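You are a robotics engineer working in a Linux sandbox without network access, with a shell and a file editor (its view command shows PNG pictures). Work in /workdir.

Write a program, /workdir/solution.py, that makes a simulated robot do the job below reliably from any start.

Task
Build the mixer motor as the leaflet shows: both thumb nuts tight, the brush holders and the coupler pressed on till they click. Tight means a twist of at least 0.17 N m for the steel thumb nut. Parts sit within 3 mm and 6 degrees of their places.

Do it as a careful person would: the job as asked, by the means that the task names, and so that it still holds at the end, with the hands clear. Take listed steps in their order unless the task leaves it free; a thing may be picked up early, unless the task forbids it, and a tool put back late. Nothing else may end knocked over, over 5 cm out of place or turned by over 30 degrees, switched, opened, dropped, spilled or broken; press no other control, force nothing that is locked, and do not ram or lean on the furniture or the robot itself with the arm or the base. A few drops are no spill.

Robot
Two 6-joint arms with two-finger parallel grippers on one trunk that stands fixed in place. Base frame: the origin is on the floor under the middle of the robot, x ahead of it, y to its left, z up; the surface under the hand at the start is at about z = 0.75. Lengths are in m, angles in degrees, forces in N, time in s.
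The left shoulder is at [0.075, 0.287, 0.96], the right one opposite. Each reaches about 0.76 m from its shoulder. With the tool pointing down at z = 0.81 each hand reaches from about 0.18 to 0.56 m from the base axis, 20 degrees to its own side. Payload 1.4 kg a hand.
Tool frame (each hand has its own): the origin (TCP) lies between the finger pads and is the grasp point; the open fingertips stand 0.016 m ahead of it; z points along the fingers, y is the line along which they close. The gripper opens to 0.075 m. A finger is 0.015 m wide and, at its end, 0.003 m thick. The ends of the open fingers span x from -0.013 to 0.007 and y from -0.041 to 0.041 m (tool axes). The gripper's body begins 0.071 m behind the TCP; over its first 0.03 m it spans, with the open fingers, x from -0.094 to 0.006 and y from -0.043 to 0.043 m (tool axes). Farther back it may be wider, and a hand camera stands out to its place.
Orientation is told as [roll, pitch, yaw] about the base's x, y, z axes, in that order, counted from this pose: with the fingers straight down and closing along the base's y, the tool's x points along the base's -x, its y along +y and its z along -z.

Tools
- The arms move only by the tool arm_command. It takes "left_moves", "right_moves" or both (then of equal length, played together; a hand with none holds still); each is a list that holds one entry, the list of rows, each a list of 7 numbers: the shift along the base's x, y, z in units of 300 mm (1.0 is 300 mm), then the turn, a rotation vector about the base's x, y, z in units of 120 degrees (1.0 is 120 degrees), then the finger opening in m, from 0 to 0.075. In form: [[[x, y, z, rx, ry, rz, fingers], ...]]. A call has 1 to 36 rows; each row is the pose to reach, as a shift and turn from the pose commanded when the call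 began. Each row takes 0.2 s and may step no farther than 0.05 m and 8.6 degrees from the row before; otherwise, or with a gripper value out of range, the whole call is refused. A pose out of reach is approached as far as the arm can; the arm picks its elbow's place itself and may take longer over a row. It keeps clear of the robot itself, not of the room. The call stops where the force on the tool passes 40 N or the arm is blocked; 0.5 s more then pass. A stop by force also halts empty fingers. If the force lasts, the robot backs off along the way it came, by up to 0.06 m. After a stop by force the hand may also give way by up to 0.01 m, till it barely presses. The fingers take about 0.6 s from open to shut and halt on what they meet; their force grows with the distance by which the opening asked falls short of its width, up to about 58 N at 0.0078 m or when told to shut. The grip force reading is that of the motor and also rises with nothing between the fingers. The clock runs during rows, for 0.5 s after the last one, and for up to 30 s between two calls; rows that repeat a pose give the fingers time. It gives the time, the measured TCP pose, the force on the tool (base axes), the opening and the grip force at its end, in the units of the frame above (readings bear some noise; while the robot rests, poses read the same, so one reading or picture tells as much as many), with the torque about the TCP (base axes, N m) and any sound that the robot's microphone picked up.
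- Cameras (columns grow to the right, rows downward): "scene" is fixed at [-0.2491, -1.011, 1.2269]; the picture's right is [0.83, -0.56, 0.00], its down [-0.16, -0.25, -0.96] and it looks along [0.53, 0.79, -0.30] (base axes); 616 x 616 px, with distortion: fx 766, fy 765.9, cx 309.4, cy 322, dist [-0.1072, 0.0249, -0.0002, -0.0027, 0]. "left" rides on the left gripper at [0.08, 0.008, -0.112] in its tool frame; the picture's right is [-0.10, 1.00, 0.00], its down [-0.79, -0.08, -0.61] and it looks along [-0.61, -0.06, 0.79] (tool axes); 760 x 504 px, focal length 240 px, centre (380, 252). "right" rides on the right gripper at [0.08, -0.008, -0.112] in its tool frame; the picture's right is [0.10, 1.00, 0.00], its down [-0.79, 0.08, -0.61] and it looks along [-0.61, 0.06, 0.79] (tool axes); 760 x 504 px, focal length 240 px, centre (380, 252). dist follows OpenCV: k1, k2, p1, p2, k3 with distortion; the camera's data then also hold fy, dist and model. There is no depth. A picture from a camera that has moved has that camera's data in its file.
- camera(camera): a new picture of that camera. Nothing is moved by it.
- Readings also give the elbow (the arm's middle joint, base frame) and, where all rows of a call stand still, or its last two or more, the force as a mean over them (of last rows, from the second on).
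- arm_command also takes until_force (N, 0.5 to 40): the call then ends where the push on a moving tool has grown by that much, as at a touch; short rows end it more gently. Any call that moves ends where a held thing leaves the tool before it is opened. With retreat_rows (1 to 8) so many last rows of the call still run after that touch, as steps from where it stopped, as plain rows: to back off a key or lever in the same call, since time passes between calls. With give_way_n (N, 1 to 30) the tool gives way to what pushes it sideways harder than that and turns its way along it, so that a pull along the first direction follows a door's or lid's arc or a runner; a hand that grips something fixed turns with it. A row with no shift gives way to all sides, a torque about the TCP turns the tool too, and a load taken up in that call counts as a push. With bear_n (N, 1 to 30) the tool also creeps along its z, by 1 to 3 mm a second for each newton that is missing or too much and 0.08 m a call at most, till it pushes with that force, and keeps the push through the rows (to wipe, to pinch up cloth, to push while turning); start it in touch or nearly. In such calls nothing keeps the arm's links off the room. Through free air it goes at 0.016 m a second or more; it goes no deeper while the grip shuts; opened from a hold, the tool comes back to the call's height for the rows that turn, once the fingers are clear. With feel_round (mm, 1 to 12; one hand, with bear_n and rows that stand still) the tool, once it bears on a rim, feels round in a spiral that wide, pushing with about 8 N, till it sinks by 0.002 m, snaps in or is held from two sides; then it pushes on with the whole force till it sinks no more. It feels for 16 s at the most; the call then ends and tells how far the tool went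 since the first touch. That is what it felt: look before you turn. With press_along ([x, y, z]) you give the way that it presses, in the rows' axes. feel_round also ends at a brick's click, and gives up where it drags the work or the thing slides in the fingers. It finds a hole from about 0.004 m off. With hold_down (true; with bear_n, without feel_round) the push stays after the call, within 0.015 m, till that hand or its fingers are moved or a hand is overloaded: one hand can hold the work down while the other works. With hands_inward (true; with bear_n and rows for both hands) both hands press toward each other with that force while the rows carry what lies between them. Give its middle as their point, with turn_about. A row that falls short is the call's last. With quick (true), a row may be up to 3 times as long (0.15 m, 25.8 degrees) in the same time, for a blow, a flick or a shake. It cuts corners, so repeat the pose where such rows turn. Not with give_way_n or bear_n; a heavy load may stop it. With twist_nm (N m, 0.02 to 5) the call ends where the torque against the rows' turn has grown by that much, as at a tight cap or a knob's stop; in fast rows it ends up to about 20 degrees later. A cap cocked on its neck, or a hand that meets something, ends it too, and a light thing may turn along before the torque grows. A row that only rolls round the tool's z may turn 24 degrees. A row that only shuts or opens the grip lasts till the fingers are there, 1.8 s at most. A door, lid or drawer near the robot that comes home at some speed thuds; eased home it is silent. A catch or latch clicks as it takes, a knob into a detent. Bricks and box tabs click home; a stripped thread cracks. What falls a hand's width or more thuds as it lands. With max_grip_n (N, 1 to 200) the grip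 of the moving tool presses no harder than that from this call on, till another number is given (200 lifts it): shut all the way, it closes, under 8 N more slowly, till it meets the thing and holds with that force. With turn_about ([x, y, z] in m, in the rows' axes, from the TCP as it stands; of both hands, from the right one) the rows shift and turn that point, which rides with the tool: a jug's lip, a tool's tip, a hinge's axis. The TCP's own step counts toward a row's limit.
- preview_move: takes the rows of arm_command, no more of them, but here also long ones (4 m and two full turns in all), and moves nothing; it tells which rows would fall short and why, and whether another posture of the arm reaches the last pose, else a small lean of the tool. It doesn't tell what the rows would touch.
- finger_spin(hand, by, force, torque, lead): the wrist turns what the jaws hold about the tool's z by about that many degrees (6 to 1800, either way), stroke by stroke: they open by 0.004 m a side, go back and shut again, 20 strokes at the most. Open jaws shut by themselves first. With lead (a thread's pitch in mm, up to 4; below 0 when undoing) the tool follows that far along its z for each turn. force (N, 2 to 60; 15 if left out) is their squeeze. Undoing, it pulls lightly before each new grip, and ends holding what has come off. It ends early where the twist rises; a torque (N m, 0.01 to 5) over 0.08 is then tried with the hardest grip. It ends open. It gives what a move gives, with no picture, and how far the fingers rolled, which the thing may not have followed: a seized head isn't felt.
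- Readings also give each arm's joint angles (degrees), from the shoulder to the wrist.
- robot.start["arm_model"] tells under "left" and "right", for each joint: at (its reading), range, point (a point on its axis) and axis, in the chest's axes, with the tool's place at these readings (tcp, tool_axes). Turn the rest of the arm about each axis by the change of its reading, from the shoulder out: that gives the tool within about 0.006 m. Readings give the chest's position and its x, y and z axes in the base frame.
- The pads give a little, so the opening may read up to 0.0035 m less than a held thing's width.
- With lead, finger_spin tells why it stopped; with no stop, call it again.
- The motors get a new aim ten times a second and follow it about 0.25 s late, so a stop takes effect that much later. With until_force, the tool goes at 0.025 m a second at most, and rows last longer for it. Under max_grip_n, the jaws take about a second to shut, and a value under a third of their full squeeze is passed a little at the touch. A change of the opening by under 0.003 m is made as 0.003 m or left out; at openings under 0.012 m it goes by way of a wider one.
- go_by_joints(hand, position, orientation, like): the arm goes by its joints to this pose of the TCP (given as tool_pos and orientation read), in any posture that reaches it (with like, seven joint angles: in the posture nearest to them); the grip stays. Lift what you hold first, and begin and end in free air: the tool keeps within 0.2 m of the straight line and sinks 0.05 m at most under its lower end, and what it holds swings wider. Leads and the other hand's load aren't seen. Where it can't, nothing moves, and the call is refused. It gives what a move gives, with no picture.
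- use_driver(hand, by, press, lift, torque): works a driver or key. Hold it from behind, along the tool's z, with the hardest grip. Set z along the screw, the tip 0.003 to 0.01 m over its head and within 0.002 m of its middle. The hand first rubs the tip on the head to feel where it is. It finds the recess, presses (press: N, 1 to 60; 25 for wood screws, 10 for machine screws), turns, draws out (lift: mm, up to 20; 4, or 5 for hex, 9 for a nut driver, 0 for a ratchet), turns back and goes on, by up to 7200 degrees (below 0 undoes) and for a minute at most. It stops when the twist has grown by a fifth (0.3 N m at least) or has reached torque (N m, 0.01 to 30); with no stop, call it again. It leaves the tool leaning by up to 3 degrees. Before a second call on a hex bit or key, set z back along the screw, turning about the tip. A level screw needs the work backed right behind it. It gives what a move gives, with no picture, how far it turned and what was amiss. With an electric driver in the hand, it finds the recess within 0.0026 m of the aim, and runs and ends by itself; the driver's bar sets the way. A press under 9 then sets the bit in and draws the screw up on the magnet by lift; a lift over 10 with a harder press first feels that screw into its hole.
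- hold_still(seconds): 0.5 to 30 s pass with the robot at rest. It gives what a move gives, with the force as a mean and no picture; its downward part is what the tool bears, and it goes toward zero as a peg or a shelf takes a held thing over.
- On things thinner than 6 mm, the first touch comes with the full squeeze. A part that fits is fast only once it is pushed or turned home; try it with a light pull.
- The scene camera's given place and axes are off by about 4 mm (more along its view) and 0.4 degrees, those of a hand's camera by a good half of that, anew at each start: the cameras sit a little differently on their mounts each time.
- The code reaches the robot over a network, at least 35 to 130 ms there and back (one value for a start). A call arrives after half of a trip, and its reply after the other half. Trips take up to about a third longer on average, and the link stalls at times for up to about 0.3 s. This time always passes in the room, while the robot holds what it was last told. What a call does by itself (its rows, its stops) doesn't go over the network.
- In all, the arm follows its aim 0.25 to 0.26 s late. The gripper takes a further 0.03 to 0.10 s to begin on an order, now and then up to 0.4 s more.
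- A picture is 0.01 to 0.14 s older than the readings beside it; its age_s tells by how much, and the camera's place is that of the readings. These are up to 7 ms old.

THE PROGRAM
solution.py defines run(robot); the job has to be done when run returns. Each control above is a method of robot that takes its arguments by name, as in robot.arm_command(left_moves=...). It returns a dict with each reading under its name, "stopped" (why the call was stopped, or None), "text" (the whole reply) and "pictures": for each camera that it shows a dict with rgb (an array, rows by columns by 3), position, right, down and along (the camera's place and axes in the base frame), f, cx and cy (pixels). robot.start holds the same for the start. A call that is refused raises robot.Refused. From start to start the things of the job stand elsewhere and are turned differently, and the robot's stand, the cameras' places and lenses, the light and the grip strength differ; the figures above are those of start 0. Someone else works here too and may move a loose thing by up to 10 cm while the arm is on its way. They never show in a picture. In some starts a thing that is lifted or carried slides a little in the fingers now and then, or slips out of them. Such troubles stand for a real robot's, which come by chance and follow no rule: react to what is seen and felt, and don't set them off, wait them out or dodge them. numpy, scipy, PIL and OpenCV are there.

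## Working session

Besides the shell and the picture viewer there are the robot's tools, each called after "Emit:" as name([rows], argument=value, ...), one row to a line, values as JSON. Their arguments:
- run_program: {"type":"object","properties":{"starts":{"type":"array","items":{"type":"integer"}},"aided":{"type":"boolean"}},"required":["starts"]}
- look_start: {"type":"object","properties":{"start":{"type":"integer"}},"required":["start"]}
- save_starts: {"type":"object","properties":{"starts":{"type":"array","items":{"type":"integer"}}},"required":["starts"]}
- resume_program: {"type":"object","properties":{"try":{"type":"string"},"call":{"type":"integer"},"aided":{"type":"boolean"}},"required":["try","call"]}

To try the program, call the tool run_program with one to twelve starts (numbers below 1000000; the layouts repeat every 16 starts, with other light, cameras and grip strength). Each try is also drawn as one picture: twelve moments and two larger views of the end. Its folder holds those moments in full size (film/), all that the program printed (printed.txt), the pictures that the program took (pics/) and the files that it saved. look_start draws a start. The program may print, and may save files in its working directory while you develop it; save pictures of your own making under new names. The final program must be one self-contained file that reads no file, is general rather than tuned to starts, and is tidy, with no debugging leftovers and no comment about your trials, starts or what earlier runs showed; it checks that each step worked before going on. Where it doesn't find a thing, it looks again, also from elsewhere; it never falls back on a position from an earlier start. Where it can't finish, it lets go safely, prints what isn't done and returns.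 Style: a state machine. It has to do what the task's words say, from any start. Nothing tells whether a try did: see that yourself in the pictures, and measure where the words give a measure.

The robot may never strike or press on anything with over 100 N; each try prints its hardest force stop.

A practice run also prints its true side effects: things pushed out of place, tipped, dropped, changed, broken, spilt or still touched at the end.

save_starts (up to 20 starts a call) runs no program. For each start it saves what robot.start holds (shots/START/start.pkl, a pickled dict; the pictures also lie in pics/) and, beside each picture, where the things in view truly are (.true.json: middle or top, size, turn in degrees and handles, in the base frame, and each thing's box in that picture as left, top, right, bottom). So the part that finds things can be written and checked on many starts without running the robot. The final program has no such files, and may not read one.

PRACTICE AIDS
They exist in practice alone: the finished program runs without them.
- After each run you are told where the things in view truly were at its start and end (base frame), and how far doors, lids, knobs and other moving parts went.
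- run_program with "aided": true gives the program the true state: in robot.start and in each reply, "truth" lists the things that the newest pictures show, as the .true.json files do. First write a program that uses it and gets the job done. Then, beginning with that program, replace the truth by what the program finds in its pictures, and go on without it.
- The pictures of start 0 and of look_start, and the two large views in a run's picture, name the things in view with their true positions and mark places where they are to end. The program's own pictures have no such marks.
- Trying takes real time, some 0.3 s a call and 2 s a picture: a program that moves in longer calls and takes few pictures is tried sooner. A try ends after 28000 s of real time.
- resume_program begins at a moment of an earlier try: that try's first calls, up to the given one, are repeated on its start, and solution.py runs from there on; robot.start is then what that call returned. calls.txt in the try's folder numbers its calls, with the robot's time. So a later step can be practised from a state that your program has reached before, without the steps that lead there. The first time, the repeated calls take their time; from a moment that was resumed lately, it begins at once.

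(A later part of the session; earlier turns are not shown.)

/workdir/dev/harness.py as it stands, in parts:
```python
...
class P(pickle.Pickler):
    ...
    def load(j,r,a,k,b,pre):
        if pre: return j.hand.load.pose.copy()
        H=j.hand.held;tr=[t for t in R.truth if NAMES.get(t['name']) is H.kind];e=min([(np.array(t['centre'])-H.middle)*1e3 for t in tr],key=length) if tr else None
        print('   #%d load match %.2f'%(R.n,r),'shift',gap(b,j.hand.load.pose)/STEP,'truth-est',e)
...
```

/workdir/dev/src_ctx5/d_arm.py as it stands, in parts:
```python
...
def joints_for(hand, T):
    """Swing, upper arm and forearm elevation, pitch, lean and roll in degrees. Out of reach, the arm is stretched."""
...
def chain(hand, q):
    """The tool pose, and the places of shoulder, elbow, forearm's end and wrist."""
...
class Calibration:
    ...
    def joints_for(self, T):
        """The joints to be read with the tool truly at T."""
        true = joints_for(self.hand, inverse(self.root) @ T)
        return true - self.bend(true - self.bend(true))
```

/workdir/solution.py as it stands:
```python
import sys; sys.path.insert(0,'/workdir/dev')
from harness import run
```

```bash
cd /workdir/dev; cat > t20.py <<'E'
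from off import *
rows=[];Y=[]
def rel(q): return np.array([q[0],q[1],q[2]-q[1],q[3]-q[2],q[4],q[5]])
def ab(r): return np.array([r[0],r[1],r[1]+r[2],r[1]+r[2]+r[3],r[4],r[5]])
for d in glob.glob('../runs/026_start*'):
    for l in pickle.load(open(d+'/moves.pkl','rb')):
        if l['state']=='FIT' and l['F'][2]>7:
            h=l['hand'];q=rel(joints_for(h,l['r']));dq=rel(joints_for(h,l['c']))-q
            T=chain(h,ab(q))[0];J=np.array([gap(T,chain(h,ab(q+1e-3*e))[0])/np.radians(1e-3) for e in np.eye(6)]).T
            A=-np.linalg.inv(J.T)[:3]*np.radians(dq);rows.append(A);Y.append(l['F'])
A=np.vstack(rows);y=np.concatenate(Y);K=np.linalg.lstsq(A,y,rcond=None)[0];print(len(Y),K,'res',(A@K-y).reshape(-1,3).std(0),(A@K-y).reshape(-1,3).mean(0))
E
python3 t20.py; sed -n '/== #822 PICK/,/== #841/p' ../runs/026_start33/out.txt | cut -c1-150;  sed -n '/== #71 HAUL/,/== #104/p' ../runs/026_start35/out.txt | cut -c1-150; python3 - <<'E'
import pickle
s=pickle.load(open(__import__('glob').glob('/workdir/shots/*/start.pkl')[0],'rb'))
for j in s['arm_model']['left']['joints'] if 'joints' in s['arm_model']['left'] else [s['arm_model']['left']]: print(j)
E
```

```text
169 [ 35.23  32.68 -18.2   45.06  96.85  23.98] res [2.78 1.47 1.91] [-0.31  0.51 -0.93]
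== #822 PICK t=1438 real=2299 cpu=106 bearing left pitch -8 turn 0 cost 2.4 -> (0, 0, 100)
   #829 arrive miss [ 2.29  2.46  0.64 -0.21  0.08 -2.08]
   #830 arm_command {} None ['left hand out of reach, approached as far as the arm can: row 1 (row 1: joint 6 at its end (1 is at the shoulder); short
   #832 arm_command {} None ['left hand out of reach, approached as far as the arm can: row 1 (row 1: joint 6 at its end (1 is at the shoulder); short
   #834 arm_command {} None ['left hand out of reach, approached as far as the arm can: row 1 (row 1: joint 6 at its end (1 is at the shoulder); short
   #834 arrive miss [ 0.68  4.21 -8.32 -0.    0.61 -2.1 ]
   #835 fingers 17.0 -> 17.1 0.0
   #836 fingers 44.0 -> 44.1 0.0
Setback in PICK: the left hand has no proper hold
== #836 RECOVER t=1460 real=2321 cpu=106 
== #837 FIND t=1462 real=2322 cpu=106 
   #841 arm_command {} None ['left hand out of reach, approached as far as the arm can: row 1 (row 1: joint 4 at its end (1 is at the shoulder); short
Setback in FIND: the left hand fell short
== #841 RECOVER t=1468 real=2329 cpu=106 
== #71 HAUL t=126 real=160 cpu=25 
   #73 motor match 0.59 shift [-1.79 -1.45 -1.05  0.06  0.04  0.01] part at None None
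   #74 fingers 30.0 -> 30.2 0.1
Setback in HAUL: the motor is not where it was
   TRUTH frame [0.455, -0.031] -84.0 t0: 
== #76 RECOVER t=134 real=167 cpu=25 
== #77 FIND t=136 real=169 cpu=25 
   #87 UPDATE lost [] found [] missing []
      truth []
== #87 PLAN t=152 real=186 cpu=26 
== #87 HAUL t=152 real=186 cpu=26 
   #88 arm_command {} None ['right hand out of reach, approached as far as the arm can: row 5 (row 5: joint 4 at its end (1 is at the shoulder); short
Setback in HAUL: the right hand fell short
   TRUTH frame [0.455, -0.031] -84.0 t0: 
== #88 RECOVER t=155 real=188 cpu=26 
== #88 FIND t=155 real=188 cpu=26 
== #88 PLAN t=155 real=188 cpu=26 
== #88 HAUL t=155 real=189 cpu=26 
   #90 motor match 0.59 shift [-3.53 -1.   -1.21 -0.14  0.14  0.25] part at None None
   #91 fingers 30.0 -> 30.2 0.2
   #93 motor match 0.59 shift [ 2.58 -1.03  1.49  0.07 -0.29 -0.26] part at None None
   #95 arrive miss [-0.09 -1.23  0.58  0.04 -0.12 -0.26]
   #97 arrive miss [ 0.46 -0.63  0.23 -0.19  0.05  0.01]
   #98 fingers 11.0 -> 19.9 46.6
   #99 work () at 36.5903290561962 miss [-26.83   2.62  -0.95  -0.3    5.24   0.95] F [ 8.7  3.1 -0.4]
   #100 work () at 35.32152419549743 miss [-3.01  0.62  1.27  0.08  0.21  0.12] F [ 0. -1.  0.]
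   #101 fingers 30.0 -> 30.0 0.2
   #103 motor match 0.64 shift [ 2.41 -0.23  0.9  -0.12 -0.25 -0.  ] part at None None
   TRUTH frame [0.425, -0.026] -86.0 t0: 
== #104 PLAN t=175 real=208 cpu=27 
{'at': [29.31, 13.14, 0.0, 82.42, 85.17, 89.73, 29.02], 'range': [[-148.0, 173.0], [-88.0, 118.0], [0.0, 0.0], [2.0, 175.0], [-88.0, 88.0], [2.0, 178.0], [-118.0, 118.0]], 'point': [[0.06, 0.3, -0.0409], [0.0774, 0.2902, 0.0], [0.0774, 0.2902, 0.0], [0.1298, 0.2608, 0.2571], [0.3474, 0.1386, 0.2931], [0.3811, 0.1197, 0.2186], [0.3462, 0.1391, 0.1838]], 'axis': [[0.0, 0.0, -1.0], [0.4896, 0.872, 0.0], [0.0, 0.0, 0.0], [0.4896, 0.872, 0.0], [0.4896, 0.872, 0.0], [0.8719, -0.4895, -0.0127], [0.0134, -0.0021, 0.9999]], 'slides': [False, False, False, False, False, False, False], 'tcp': [0.3004, 0.1396, 0.0534], 'tool_axes': [[-0.9999, 0.0051, 0.0135], [0.0051, 1.0, 0.002], [-0.0134, 0.0021, -0.9999]]}
```

```bash
cd /workdir; wc -l src/*.py; cat dev/harness.py dev/cfg.py
```

```text
    90 src/a_geometry.py
   118 src/b_shape.py
   157 src/c_catalog.py
   130 src/d_arm.py
   122 src/e_view.py
   112 src/f_calibrate.py
   147 src/g_fit.py
   149 src/h_find.py
   142 src/i_hand.py
   178 src/j_world.py
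   273 src/k_plan.py
   520 src/l_job.py
  2138 total
# dev harness: logs, checkpoints, truth comparison. solution.py stub: from harness import run
import sys,os,time,re,glob,traceback,io; sys.path.insert(0,'/workdir/dev')
os.environ['OMP_NUM_THREADS']='1';os.environ['OPENBLAS_NUM_THREADS']='1'
import lib,build,pickle; build.load(globals())
np.set_printoptions(suppress=True,precision=2,linewidth=200);cv2.setNumThreads(1)
NAMES={'motor frame':FRAME,'ball bearing':BEARING,'long brass pillar':BRASS,'short blue pillar':BLUE,'stator':STATOR,'armature':ARMATURE,'bearing bridge':BRIDGE,'cooling fan':FAN,'brush holder':HOLDER,'steel thumb nut':NUT,'black coupler':COUPLER,'peg board':BOARD}
STD=('left_','right_','chest','t:')
class Proxy:
    def __init__(s,robot): s.r=robot;s.start=robot.start;s.Refused=robot.Refused;s.n=0;s.truth={};s.t=0;s.job=None;s.last=None;s.log=[]
    def __getattr__(s,name):
        def call(**k):
            r=getattr(s.r,name)(**k);s.n+=1;s.last=r;s.t=r.get('t',s.t)
            if r.get('truth'): s.truth=r['truth']
            extra=[l for l in r['text'].split('\n') if l.strip() and not l.startswith(STD)]
            if name!='camera' and (r.get('stopped') or name!='arm_command' or any('joints allow' not in l for l in extra)): print('   #%d'%s.n,name,{a:b for a,b in k.items() if 'moves' not in a},r.get('stopped'),[l[:400] for l in extra if 'joints allow' not in l])
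            return r
        return call
def ident(o):
    if isinstance(o,Proxy): return 'robot'
    if isinstance(o,Kind) and o in KINDS: return 'K%d'%KINDS.index(o)
    if isinstance(o,Step):
        for i,st in enumerate(STAGES):
            if o in st: return 'S%d,%d'%(i,st.index(o))
class P(pickle.Pickler):
    def persistent_id(s,o): return ident(o)
def load_job(f,robot):
    class U(pickle.Unpickler):
        def persistent_load(s,i): return robot if i=='robot' else KINDS[int(i[1:])] if i[0]=='K' else STAGES[int(i[1:].split(',')[0])][int(i.split(',')[1])]
        def find_class(s,m,n): return globals()[n] if m in('harness','__main__','off') else super().find_class(m,n)
    return U(open(f,'rb')).load()
def truth_in_frame(R,kinds=None):
    f=[t for t in R.truth if t['name']=='motor frame']
    if not f: return 'no frame in view'
    f=f[0];F=pose(about('z',f['yaw']),[*f['centre'][:2],.75]);out=[]
    for t in R.truth:
        p=carry(inverse(F),np.array(t['centre']))*1e3
        if t is not f and abs(p[0])<62 and abs(p[1])<45 and (kinds is None or NAMES.get(t['name']) in kinds): out.append('%s (%.1f %.1f z0 %.1f) t%s y%d'%(t['name'].split()[-1],p[0],p[1],p[2]-t['size'][2]*500,t['tilt'],wrap(t['yaw']-f['yaw'])))
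    return 'frame %s %s t%s: '%(f['centre'][:2],f['yaw'],f['tilt'])+'; '.join(out)
def wrapm(cls,name,after):
    f=getattr(cls,name)
    def g(self,*a,**k):
        b=after(self,None,a,k,None,True);r=f(self,*a,**k);after(self,r,a,k,b,False);return r
    setattr(cls,name,g)
def install(R):
    def send(h,r,a,k,b,pre):
        if pre: return (h.command.copy(),h.read.copy())
        R.log.append(dict(n=R.n,t=R.t,hand=h.name,c0=b[0],r0=b[1],rows=np.array(a[0][-3:]),c=h.command,r=h.read,F=h.force,w=h.width,load=h.load.kind.name if h.load else None,state=R.job.state.name))
        if R.job.state.name=='TIGHTEN' and len(a[0])==4 and np.allclose(a[0][0],a[0][3]): print('   #%d twist %.2f lag %.1f'%(R.n,h.twist,np.degrees(gap(h.read,h.command)[5])))
    wrapm(Hand,'send',send)
    def feel(h,r,a,k,b,pre):
        if not pre: print('   #%d work'%R.n,a[1:],'at',(inverse(R.job.world.motor.pose)@h.held.pose)[:3,3]*1e3 if h.load else h.tool[2,3]*1e3-750,'miss',gap(h.tool,a[0])/STEP,'F',h.force)
    wrapm(Hand,'work_to',feel)
    def arr(h,r,a,k,b,pre):
        if not pre: print('   #%d arrive miss'%R.n,gap(h.tool,a[0])/STEP)
    wrapm(Hand,'arrive',arr)
    def fing(h,r,a,k,b,pre):
        if not pre and R.job.state.name!='TIGHTEN': print('   #%d fingers %.1f -> %.1f'%(R.n,a[0]*1e3,h.width*1e3),R.last[h.name+'_finger_force'])
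    wrapm(Hand,'set_fingers',fing)
    def look(h,v,a,k,b,pre):
        if pre: return
        v.n=R.n;R.view=v;os.makedirs('v',exist_ok=True)
        pickle.dump(dict(png=cv2.imencode('.png',v.rgb)[1],f=v.focal,hand=v.hand,joints=v.joints,opening=v.opening,cal=h.calibration.values,truth=R.truth,state=R.job.state.name),open('v/%04d.pkl'%R.n,'wb'))
    wrapm(Hand,'look',look)
    def load(j,r,a,k,b,pre):
        if pre: return j.hand.load.pose.copy()
        H=j.hand.held;tr=[t for t in R.truth if NAMES.get(t['name']) is H.kind];e=min([(np.array(t['centre'])-H.middle)*1e3 for t in tr],key=length) if tr else None
        print('   #%d load match %.2f'%(R.n,r),'shift',gap(b,j.hand.load.pose)/STEP,'truth-est',e)
    wrapm(Job,'see_load',load)
    def mot(j,r,a,k,b,pre):
        if pre: return j.world.motor.pose.copy()
        tr=[t for t in R.truth if t['name']=='motor frame'];print('   #%d motor match %.2f'%(R.n,r),'shift',gap(b,j.world.motor.pose)/STEP,'part at',j.hand.load and (inverse(j.world.motor.pose)@j.hand.held.pose)[:3,3]*1e3,j.hand.load and truth_in_frame(R,[j.hand.load.kind]).split(':')[-1])
    wrapm(Job,'see_motor',mot)
    def fitd(j,r,a,k,b,pre):
        if not pre: print('   #%d FITTED'%R.n,j.step.kind.name,np.array(r))
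    wrapm(Job,'see_fitted',fitd)
    def upd(w,r,a,k,b,pre):
        if pre: return list(w.things)
        print('   #%d UPDATE lost'%R.n,[(t.kind.name,t.middle) for t in b if t not in w.things],'found',[(t.kind.name,t.middle,t.rest) for t in w.things if t not in b],'missing',[k.name for k in w.missing()])
        print('      truth',[(t['name'],t['centre'],t['tilt']) for t in R.truth if t['name'] in NAMES and t['centre'][2]<.83 and min(length(u.middle-t['centre']) for u in w.everything())>.005 and length((w.motor.middle-t['centre'])[:2])>.045])
    wrapm(World,'update',upd)
def show(job,R,tag='',kinds=None,look=True):
    h=job.hand;F=h.force;txt=[l[:300] for l in h.text.split('\n') if l.strip() and not l.startswith(STD) and 'joints allow' not in l]
    if look: h.look()
    p=carry(inverse(job.world.motor.pose),h.held.pose[:3,3] if h.load else h.tool[:3,3])*1e3
    print('#%d %s'%(R.n,tag),'est',p,'cmd-read',gap(h.read,h.command)/STEP,'F',F,'w %.1f'%(h.width*1e3),truth_in_frame(R,kinds))
def run(robot):
    out=sys.stdout;sys.stdout=open('out.txt','w',buffering=1);R=Proxy(robot);cfg={}
    exec(open('/workdir/dev/cfg.py').read(),globals(),cfg);globals().update(cfg)
    start=int(os.getcwd().split('start')[-1].split('_')[0].split('/')[0]);job=None
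    if robot.start.get('t',0)>0 or 't' not in robot.start:
        f=cfg['RESUME'];f=f[start] if isinstance(f,dict) else f;later=f[2:];f=glob.glob('/workdir/runs/%s_start%d/ck/%04d_*'%(f[0],start,f[1]));f=max(f,key=os.path.getmtime);job=load_job(f,R);R.n=int(os.path.basename(f).split('_')[0]);print('resumed',f)
        if later:
            R.n=later[0]
            for h in job.hands.values(): h.note(robot.start);h.forget_command()
    else: job=Job(R)
    R.job=job;install(R);os.makedirs('ck',exist_ok=True);t0=time.time()
    try:
        while job.state is not State.END:
            st=job.state;m=job.move
            if m is not None:
                for p in (m.source,m.target): p.cloud=None
            with open('ck/%04d_%s.pkl'%(R.n,st.name),'wb') as f: P(f).dump(job)
            print('== #%d %s t=%.0f real=%.0f cpu=%.0f'%(R.n,st.name,R.t,time.time()-t0,time.process_time()),'%s %s pitch %d turn %d cost %.1f -> %s'%(m.source.thing.kind.name,m.hand,m.grasp.pitch,m.grasp.pinch.turn,m.cost,job.step.seat if job.step else (m.target.thing.middle,m.target.thing.rest)) if st is State.PICK else '')
            if cfg.get('hook') and cfg['hook'](job,R): break
            job.advance()
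            if st.name in('CHECK','HAUL') and R.truth: print('   TRUTH',truth_in_frame(R,[job.step.kind] if job.step else []))
            if os.path.exists('/workdir/STOP') or os.path.exists('STOP'): break
    except Exception: traceback.print_exc(file=sys.stdout);print(traceback.format_exc()[-600:],file=out)
    pickle.dump(R.log,open('moves.pkl','wb'));print('end',job.state,'left',sum(map(len,job.stages)),'t',R.t,'calls',R.n,'real',round(time.time()-t0),file=out)
def hook(job,R): return R.t>1700
```

```bash
cd /workdir; cat src/a_geometry.py src/b_shape.py src/c_catalog.py src/d_arm.py
```

```text
from dataclasses import dataclass
from enum import Enum, auto
from functools import cached_property, lru_cache
from itertools import product

import cv2
import numpy as np
from scipy import sparse
from scipy.sparse.csgraph import connected_components
from scipy.spatial import ConvexHull, cKDTree
from scipy.spatial.transform import Rotation

MM = 1e-3
UP = np.array([0.0, 0.0, 1.0])
BENCH = 0.75
STEP = np.array([MM, MM, MM, np.radians(1), np.radians(1), np.radians(1)])      # a pose step in mm and degrees


# ---------------------------------------------------------------- geometry

def pose(rotation=np.eye(3), position=(0, 0, 0)):
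    T = np.zeros(np.broadcast_shapes(np.shape(rotation)[:-2], np.shape(position)[:-1]) + (4, 4))
    T[..., :3, :3], T[..., :3, 3], T[..., 3, 3] = rotation, position, 1
    return T


def turn(vector):
    return Rotation.from_rotvec(vector).as_matrix()


def turn_vector(rotation):
    return Rotation.from_matrix(rotation).as_rotvec()


def about(axis, degrees):
    c, s = np.cos(np.radians(degrees)), np.sin(np.radians(degrees))
    i, j = (("xyz".index(axis) + k) % 3 for k in (1, 2))
    R = np.tile(np.eye(3), np.shape(degrees) + (1, 1))
    R[..., i, i], R[..., i, j], R[..., j, i], R[..., j, j] = c, -s, s, c
    return R


def inverse(T):
    return np.linalg.inv(T)


def carry(T, points):
    """Points given in T's axes, in the axes that T is given in. With many T, one set of points for each."""
    origin = T[:3, 3] if T.ndim == 2 else T[..., None, :3, 3]
    return np.asarray(points) @ np.swapaxes(T[..., :3, :3], -1, -2) + origin


def shifted(T, shift):
    return pose(T[..., :3, :3], T[..., :3, 3] + shift)


def nudged(T, step):
    """T shifted by step[:3] and turned about its own origin by step[3:]."""
    return pose(turn(step[..., 3:]) @ T[..., :3, :3], T[..., :3, 3] + step[..., :3])


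def gap(A, B):
    """The step that nudges A to B."""
    turning = turn_vector(B[..., :3, :3] @ np.swapaxes(A[..., :3, :3], -1, -2))
    return np.concatenate([B[..., :3, 3] - A[..., :3, 3], turning], -1)


def heading(T):
    return angle(T[..., 1, 0], T[..., 0, 0])


def angle(y, x):
    return np.degrees(np.arctan2(y, x))


def wrap(degrees, period=360):
    return (degrees + period / 2) % period - period / 2


def length(v):
    return np.linalg.norm(v, axis=-1)


def unit(v):
    return v / np.maximum(length(v), 1e-12)[..., None]


def half_spaces(points):
    """Rows [n, d] of the convex hull of points: n.p + d < 0 inside."""
    return np.unique(ConvexHull(points).equations.round(7), axis=0)


# ---------------------------------------------------------------- shapes

class Shape:
    """Edges, solids and colour marks of a thing. Built in mm, kept in m."""

    def __init__(self, spacing=2.0):
        self.spacing = spacing
        self.points, self.tangents, self.skin = np.zeros((3, 0, 3))
        self.barrels, self.solids, self.colour, self.marks = [], [], None, None

    def _edge(self, points, tangents):
        self.points = np.vstack([self.points, points * MM])
        self.tangents = np.vstack([self.tangents, tangents])
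        return self

    def line(self, a, b):
        a, b = np.array(a, float), np.array(b, float)
        n = max(1, round(length(b - a) / self.spacing))
        return self._edge(a + (b - a) * (np.arange(n)[:, None] + 0.5) / n, np.tile(unit(b - a), (n, 1)))

    def loop(self, corners, *heights):
        for z in heights:
            for a, b in zip(corners, np.roll(corners, -1, 0)):
                self.line([*a, z], [*b, z])
        return self

    def posts(self, corners, z0, z1):
        for corner in corners:
            self.line([*corner, z0], [*corner, z1])
        return self

    def circle(self, r, *heights, at=(0, 0), arc=(0, 360)):
        span = arc[1] - arc[0]
        n = max(round(12 * span / 360), round(np.radians(span) * r / self.spacing))
        a = np.radians(arc[0] + span * (np.arange(n) + 0.5) / n)
        for z in heights:
            self._edge(np.c_[at[0] + r * np.cos(a), at[1] + r * np.sin(a), np.full(n, z)],
                       np.c_[-np.sin(a), np.cos(a), np.zeros(n)])
        return self

    def prism(self, corners, z0, z1):
        """A convex solid: it hides what lies behind it and is in the gripper's way."""
        self.solids.append(half_spaces(np.array([[*c, z] for c in corners for z in (z0, z1)]) * MM))
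        middle = np.mean(corners, 0)
        rim = np.vstack([spaced(a, b, 7)[:-1] for a, b in zip(corners, np.roll(corners, -1, 0))])
        rings = int(length(rim - middle).min() / 9) + 1
        lid = np.vstack([middle + (rim - middle) * k / rings for k in range(1, rings + 1)])
        layers = [np.c_[rim, np.full(len(rim), z)] for z in spaced(z0, z1, 8)[:-1]] + [np.c_[lid, np.full(len(lid), z1)]]
        self.skin = np.vstack([self.skin] + [layer * MM for layer in layers])
        return self

    def barrel(self, r, z0, z1, at=(0, 0)):
        """An upright cylinder; its two outline edges depend on the view."""
        heights = spaced(z0, z1, min(self.spacing, (z1 - z0) / 3))[1:-1]
        self.barrels.append((np.array([[*at, z] for z in heights]) * MM, r * MM))
        return self.prism(ring(r, 6 if r < 5 else 12, at), z0, z1)

    def paint(self, colour, corners, *heights):
        self.colour, self.marks = np.array(colour), np.array([[*c, z] for c in corners for z in heights]) * MM
        return self

    def join(self, other, T):
        """Takes in another shape, placed at T."""
        self._edge(carry(T, other.points) / MM, other.tangents @ T[:3, :3].T)
        self.skin = np.vstack([self.skin, carry(T, other.skin)])
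        self.barrels += [(carry(T, centres), r) for centres, r in other.barrels]
        self.solids += [planes @ inverse(T) for planes in other.solids]
        return self

    def outline(self, eye):
        """Edge points and tangents that show from eye, in the shape's own axes."""
        points, tangents = [self.points], [self.tangents]
        for centres, r in self.barrels:
            axis = unit(centres[-1] - centres[0])
            across = np.cross(axis, eye - centres[0])
            c = r / max(length(across), r)
            for side in (1, -1):
                points.append(centres + r * (c * np.cross(unit(across), axis) + side * np.sqrt(1 - c * c) * unit(across)))
                tangents.append(np.tile(axis, (len(centres), 1)))
        points, tangents = np.vstack(points), np.vstack(tangents)
        shown = ~hidden(eye, points, self.solids)
        return points[shown], tangents[shown]


def spaced(a, b, step):
    """Even steps from a to b, both included."""
    return np.linspace(a, b, int(np.ceil(np.linalg.norm(np.subtract(b, a)) / step)) + 1)


def ring(r, n, at=(0, 0)):
    a = np.arange(n) * 2 * np.pi / n
    return np.c_[at[0] + r * np.cos(a), at[1] + r * np.sin(a)]


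def rectangle(half_x, half_y, at=(0, 0)):
    return mirrored([(half_x, half_y)]) + at


def mirrored(quarter):
    """A polygon from the corners of its first quadrant."""
    q = np.array(quarter, float)
    return np.vstack([q, q[::-1] * [-1, 1], -q, q[::-1] * [1, -1]])


def hidden(eye, points, solids, skin=0.6 * MM):
    """Which points lie behind one of the convex solids (shrunk by skin), seen from eye."""
    out = np.zeros(len(points), bool)
    for planes in solids:
        start = planes[:, :3] @ eye + planes[:, 3] + skin
        slope = (points - eye) @ planes[:, :3].T
        slope[np.abs(slope) < 1e-9] = 1e-9
        cut = -start / slope
        enter = np.where(slope < 0, cut, 0).max(1)
        leave = np.where(slope > 0, cut, 1).min(1)
        out |= enter < np.minimum(leave, 1)
    return out


# ---------------------------------------------------------------- the parts

STUD_X, STUD_TOP, SOCKET_Y = 40, 108, 28      # mm, in the frame's axes
PLANK = 8                                     # mm, the peg board's thickness
RED, GOLD, NAVY, COPPER = (180, 93, 78), (102, 73, 34), (56, 59, 80), (168, 95, 55)
STEEL, SLATE, BLACK = (175, 171, 162), (72, 66, 61), (52, 42, 32)


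def frame_shape():
    plate = mirrored([(64.3, 38.5), (62.7, 42.7), (58.5, 44.25)])
    shape = Shape(3.0).loop(plate, 2.4, 12.6).prism(plate, 0, 13.2)
    shape.spacing = 2.0
    shape.circle(17, 23.2).circle(13.2, 22.4).circle(6, 18.5).barrel(16.9, 14, 18.5).prism(ring(13, 8), 18, 18.7)
    for side in (1, -1):
        block = rectangle(9.95, 11.45, (0, side * SOCKET_Y))
        shape.loop(block, 14.2, 28.9).loop(rectangle(5.2, 7.2, (0, side * SOCKET_Y)), 29.8).prism(block, 14, 29.4)
        shape.barrel(2.87, 14, STUD_TOP - 3, (side * STUD_X, 0)).circle(1.5, STUD_TOP - 0.3, at=(side * STUD_X, 0))
        shape.prism(ring(1.5, 3, (side * STUD_X, 0)), STUD_TOP - 3, STUD_TOP)
    return shape


def bearing_shape():
    shape = Shape().circle(12.9, 0.5, 9.4).barrel(12.9, 0.3, 9.6)
    return shape.circle(10.35, 0, 10).circle(6.9, 0, 10).circle(4.3, 0.6, 9.4).paint(RED, ring(8.6, 12), 0, 10)


def pillar_shape(height, colour):
    shape = Shape().circle(6.87, 0.6, height - 0.7).circle(3.5, 0.5, height - 0.5).barrel(6.9, 0.3, height - 0.3)
    return shape.paint(colour, ring(6.9, 12), 0.35 * height, 0.65 * height)


def holder_shape():
    body, peg = rectangle(7.3, 11.7), rectangle(4.1, 6.8)
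    shape = Shape().loop(body, 9.5, 22.7).posts(body, 10.5, 21.5).prism(rectangle(7.6, 11.9), 9.2, 22.8)
    shape.loop(peg, 0.3).posts(peg, 1, 9).prism(peg, 0, 9)
    for side, (half, y) in product((1, -1), ((4.1, 14.0), (2.5, 15.4))):
        face = [(x, side * y, z) for x, z in rectangle(half, half, (0, 16.1))]
        for a, b in zip(face, face[1:] + face[:1]):
            shape.line(a, b)
    return shape.prism(rectangle(4.1, 14.2), 12, 20.2).paint(SLATE, rectangle(7.8, 6), 12, 16, 20)


def stator_shape():
    core = mirrored([(47.9, 8.9), (21.8, 27.9)])
    shape = Shape(2.5).loop(core, 6.5, 25.8).posts(core, 7, 25).prism(core, 6.3, 26.2).circle(18.25, 6.3, 26.3)
    for side in (1, -1):
        shape.circle(3.1, 6.3, 26.3, at=(side * STUD_X, 0))
        winding = [(x, side * y) for x, y in ((-18, 17), (-9, 26), (9, 26), (18, 17))]
        shape.prism(winding, 26.2, 32).prism(winding, 1, 6.3)
    return shape


def armature_shape():
    shape = Shape().barrel(4, 2, 10).barrel(6.5, 10, 13).barrel(10, 13, 27).barrel(16, 28, 33)
    shape.barrel(17, 33.5, 54).barrel(15.4, 54, 61).barrel(6.5, 64, 73).barrel(3.95, 73, 121.5)
    shape.circle(10, 13).circle(17, 34, 54).circle(15.4, 61).circle(6.5, 73).circle(3.0, 122.7)
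    return shape.paint(COPPER, ring(11, 12), 63)


def bridge_shape():
    plate = mirrored([(50, 8), (14, 19)])
    shape = Shape(2.5).loop(plate, 0.2, 6.8).prism(plate, 0, 7)
    shape.circle(16.86, 12.3).circle(13.25, 11.2).prism(ring(16.86, 12), 7, 11.3)
    for side in (1, -1):
        shape.circle(3.2, 0, 7, at=(side * STUD_X, 0))
    return shape


def nut_shape():
    shape = Shape().circle(12.5, 4.5, 13.3).circle(2.95, 0.3, 13.6).barrel(12.5, 4.5, 13.7).barrel(7, 0, 4.5)
    return shape.paint(STEEL, ring(8.6, 12), 14)


def fan_shape():
    shape = Shape().circle(27.2, 8.4).circle(8.8, 17.2).circle(4.4, 17.8).prism(ring(27, 16), 6.3, 8.4)
    shape.prism(ring(8.5, 8), 0, 17.5)
    for direction in ring(1, 12):
        shape.line([*direction * 11, 18.4], [*direction * 26, 18.4])
    shape.skin = np.vstack([shape.skin, np.c_[ring(27, 24), np.full(24, 18)] * MM])
    return shape


def coupler_shape():
    shape = Shape().circle(14.8, 0.7, 15).barrel(14.85, 0.3, 15.3).prism(ring(11, 8), 15.3, 18)
    return shape.paint(BLACK, ring(14.85, 12), 5, 10)


def board_shape():
    plank, block = rectangle(99.7, 21.7), rectangle(21.7, 21.7, (78, 0))
    shape = Shape(3.0).loop(plank, 0.3, 7.8).prism(plank, 0, PLANK).loop(block, 21.8).prism(block, 8, 22)
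    for x in (-82, -44, -6, 32):
        shape.barrel(2.7, 8, 22, (x, 0))
    return shape.circle(4.4, 22, at=(78, 0))


@dataclass(eq=False)
class Kind:
    name: str
    shape: Shape
    height: float                   # mm
    count: int = 1
    period: float = 0               # degrees after which it looks the same; 0 if it is round
    rests: tuple = ((0, 0),)        # how it can lie: turn about its y, height of its origin (mm)
    reversible: bool = False        # the same upside down

    def __post_init__(self):
        self.radius = length(self.shape.skin[:, :2]).max()
        self.middle = np.array([0, 0, self.height / 2 * MM])
        self.extent = length(self.shape.skin - self.middle).max()

    def resting(self, rest, yaw, spot):
        """Its pose with its middle over spot."""
        tip, lift = rest
        R = about("z", yaw) @ about("y", tip)
        return pose(R, np.append(spot, BENCH + lift * MM) - (R @ self.middle) * [1, 1, 0])


FRAME = Kind("frame", frame_shape(), STUD_TOP, period=180)
BEARING = Kind("bearing", bearing_shape(), 10, 2, rests=((0, 0), (90, 13)), reversible=True)
HOLDER = Kind("brush holder", holder_shape(), 23, 2, 180, rests=((90, 7.9), (0, 0), (180, 23)))
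BRASS = Kind("brass pillar", pillar_shape(38, GOLD), 38, 2, rests=((0, 0), (90, 7)), reversible=True)
STATOR = Kind("stator", stator_shape(), 33, period=180)
ARMATURE = Kind("armature", armature_shape(), 123, rests=((0, 0), (90, 17)))
BLUE = Kind("blue pillar", pillar_shape(20, NAVY), 20, 2, rests=((0, 0), (90, 7)), reversible=True)
BRIDGE = Kind("bridge", bridge_shape(), 13, period=180)
NUT = Kind("thumb nut", nut_shape(), 14, 2, rests=((0, 0), (90, 12.5), (180, 14)))
FAN = Kind("fan", fan_shape(), 18, period=30)
COUPLER = Kind("coupler", coupler_shape(), 18, rests=((0, 0), (90, 15), (180, 18)))
BOARD = Kind("peg board", board_shape(), 22, period=360)
KINDS = (FRAME, BOARD, STATOR, BRIDGE, FAN, ARMATURE, BEARING, COUPLER, HOLDER, NUT, BRASS, BLUE)


@dataclass(eq=False)
class Thing:
    kind: Kind
    pose: np.ndarray
    rest: tuple = (0, 0)

    @property
    def settled(self):
        """Its pose, put exactly at the height and tilt of its rest."""
        return self.kind.resting(self.rest, angle(-self.pose[0, 1], self.pose[1, 1]), self.middle[:2])

    @property
    def middle(self):
        return carry(self.pose, self.kind.middle)

    @property
    def skin(self):
        return carry(self.pose, self.kind.shape.skin)

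    @property
    def turns(self):
        """Whether a turn about the vertical changes its looks."""
        return self.kind.period > 0 or abs(self.pose[2, 2]) < 0.9


# ---------------------------------------------------------------- arm kinematics

SIDES = {"left": 1, "right": -1}
DOWN = np.diag([-1.0, 1.0, -1.0])       # tool axes with the fingers straight down
SHOULDER_OUT, UPPER_ARM, FOREARM, WRIST_LINK = 0.02, 0.264, 0.2523, 0.0739
WRIST_TO_TCP = np.array([0.044, 0.0, 0.1664])
WIDEST = 0.075


def arm_root(hand):
    return np.array([0.06, 0.3 * SIDES[hand], 0.96])


def tool_axes(yaw, pitch=0.0, lean=0.0):
    """Fingers down, turned by yaw; pitch lowers the hand camera, lean rolls sideways."""
    return about("z", yaw) @ about("y", -np.asarray(pitch)) @ about("x", lean) @ DOWN


def joints_for(hand, T):
    """Swing, upper arm and forearm elevation, pitch, lean and roll in degrees. Out of reach, the arm is stretched."""
    R = T[..., :3, :3]
    wrist = T[..., :3, 3] - R @ WRIST_TO_TCP - arm_root(hand)
    swing = angle(wrist[..., 1], wrist[..., 0])
    R = about("z", -swing) @ R
    pitch = angle(R[..., 0, 2], -R[..., 2, 2])
    lean = np.degrees(np.arcsin(np.clip(R[..., 1, 2], -1, 1)))
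    roll = angle(-R[..., 1, 0], R[..., 1, 1])
    out = length(wrist[..., :2]) - SHOULDER_OUT - WRIST_LINK * np.sin(np.radians(pitch))
    up = wrist[..., 2] + WRIST_LINK * np.cos(np.radians(pitch))
    span = np.hypot(out, up)
    fold = (span ** 2 + UPPER_ARM ** 2 - FOREARM ** 2) / (2 * span * UPPER_ARM)
    upper = np.arctan2(up, out) + np.arccos(np.clip(fold, -1, 1))
    fore = angle(up - UPPER_ARM * np.sin(upper), out - UPPER_ARM * np.cos(upper))
    return np.stack([swing, np.degrees(upper), fore, pitch, lean, roll], -1)


def chain(hand, q):
    """The tool pose, and the places of shoulder, elbow, forearm's end and wrist."""
    swing, upper, fore, pitch, lean, roll = np.moveaxis(q, -1, 0)
    plane = about("z", swing)
    points = [arm_root(hand) + SHOULDER_OUT * plane[..., 0]]
    for link, elevation in ((UPPER_ARM, upper), (FOREARM, fore), (WRIST_LINK, pitch - 90)):
        points.append(points[-1] + link * (plane @ about("y", -elevation))[..., 0])
    R = tool_axes(swing, pitch, lean) @ about("z", -roll)
    return pose(R, points[-1] + R @ WRIST_TO_TCP), np.stack(points, -2)


def joint_room(hand, q):
    """Degrees left to the nearest joint limit; negative where the pose cannot be had."""
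    swing, upper, fore, pitch, lean, roll = np.moveaxis(q, -1, 0)
    room = np.stack([100 - np.abs(swing), 135 - upper, (upper - fore - 8) / 2, 161 - upper + fore,
                     88 - np.abs(76.24 + fore - pitch), 88 - np.abs(lean), 118 - np.abs(roll)])
    return room.min(0)


def camera_mount(hand):
    side = SIDES[hand]
    along, right = unit(np.array([-0.08, -0.008 * side, 0.104])), unit(np.array([-0.1 * side, 1, 0]))
    return pose(np.c_[right, np.cross(along, right), along], [0.08, 0.008 * side, -0.1115])


# ---------------------------------------------------------------- the gripper's bulk (tool axes)

def finger_corners(profile):
    """The finger on the +y side, shut; it thickens from the tip to its root."""
    return np.array([(x, y, z) for x, z in profile for y in (0, np.interp(-z, [-16, 0, 55], [3, 6, 20.5]))]) * MM


def box_corners(x0, x1, half_y, z0, z1):
    return np.array([(x, y, z) for x in (x0, x1) for y in (-half_y, half_y) for z in (z0, z1)]) * MM


FINGER = [finger_corners([(6.5, 16), (-5, 16), (-38, -20), (-38, -68), (6.5, -68), (6.5, -55)]),
          finger_corners([(-36, -18), (-96, -51), (-96, -68), (-36, -68), (-36, -55)])]
BODY = [box_corners(-94, 6, 47, -101, -68), box_corners(-75, -13, 31, -200, -100)]
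CAMERA = [box_corners(72, 105, 24, -140, -106), box_corners(-15, 75, 12, -132, -114)]


def gripper_pieces(opening):
    fingers = [(piece + [0, opening / 2, 0]) * [1, side, 1] for side in (1, -1) for piece in FINGER]
    return fingers + BODY


@lru_cache(maxsize=None)
def gripper_solids(opening_mm):
    return [half_spaces(piece) for piece in gripper_pieces(opening_mm * MM)]


# ---------------------------------------------------------------- what the readings miss

class Calibration:
    """Joint offsets, sag, and the errors of an arm's root and camera mount (degrees and mm)."""

    USUAL = np.r_[np.zeros(6), 0.04, 0.04, 0.45, 0.82, 0, 0, 0.5, 0, -0.8, 0, np.zeros(6)]
    SPREAD = np.r_[0.3, 0.6, 0.7, 2.3, 1.5, 2.8, 0.015, 0.02, 0.15, 0.1,
                   0.5, 0.5, 0.9, 0.2, 0.35, 0.3, 1.7, 1.5, 2.0, 0.2, 0.2, 0.2]

    def __init__(self, hand, values=USUAL):
        self.hand, self.values = hand, values
        anchor = pose(DOWN, [0.39, 0.3 * SIDES[hand], 0.88])        # mid-reach, where the read position is right
        q = joints_for(hand, anchor)
        self.root = (nudged(pose(position=anchor[:3, 3]), values[10:16] * STEP)
                     @ pose(position=-chain(hand, q + self.bend(q))[0][:3, 3]))
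        self.mount = nudged(camera_mount(hand), values[16:22] * STEP)

    def bend(self, q):
        """By how much the true joints differ from the read ones."""
        T, points = chain(self.hand, q)
        plane = about("z", q[..., 0])
        hand_middle = T[..., :3, 3] + T[..., :3, :3] @ [-0.035, 0, -0.09]
        out = (np.concatenate([points, hand_middle[..., None, :]], -2) * plane[..., None, :, 0]).sum(-1)
        weights = np.array([0, 11.8, 8.8, 3.9, 7.8])
        loads = [-(out[..., k + 1:] - out[..., k, None]) @ weights[k + 1:] for k in range(3)]
        lean_axis = (plane @ about("y", -q[..., 3]))[..., 0]
        loads.append((np.cross(hand_middle - points[..., 3, :], -weights[-1] * UP) * lean_axis).sum(-1))
        bend = np.broadcast_to(self.values[:6], q.shape).copy()
        bend[..., 1:5] += np.stack(loads, -1) * self.values[6:10]
        bend[..., 1:4] = np.cumsum(bend[..., 1:4], -1)
        return bend

    def tool_at(self, q):
        """The true tool pose at these read joints."""
        return self.root @ chain(self.hand, q + self.bend(q))[0]

    def joints_for(self, T):
        """The joints to be read with the tool truly at T."""
        true = joints_for(self.hand, inverse(self.root) @ T)
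        return true - self.bend(true - self.bend(true))
```

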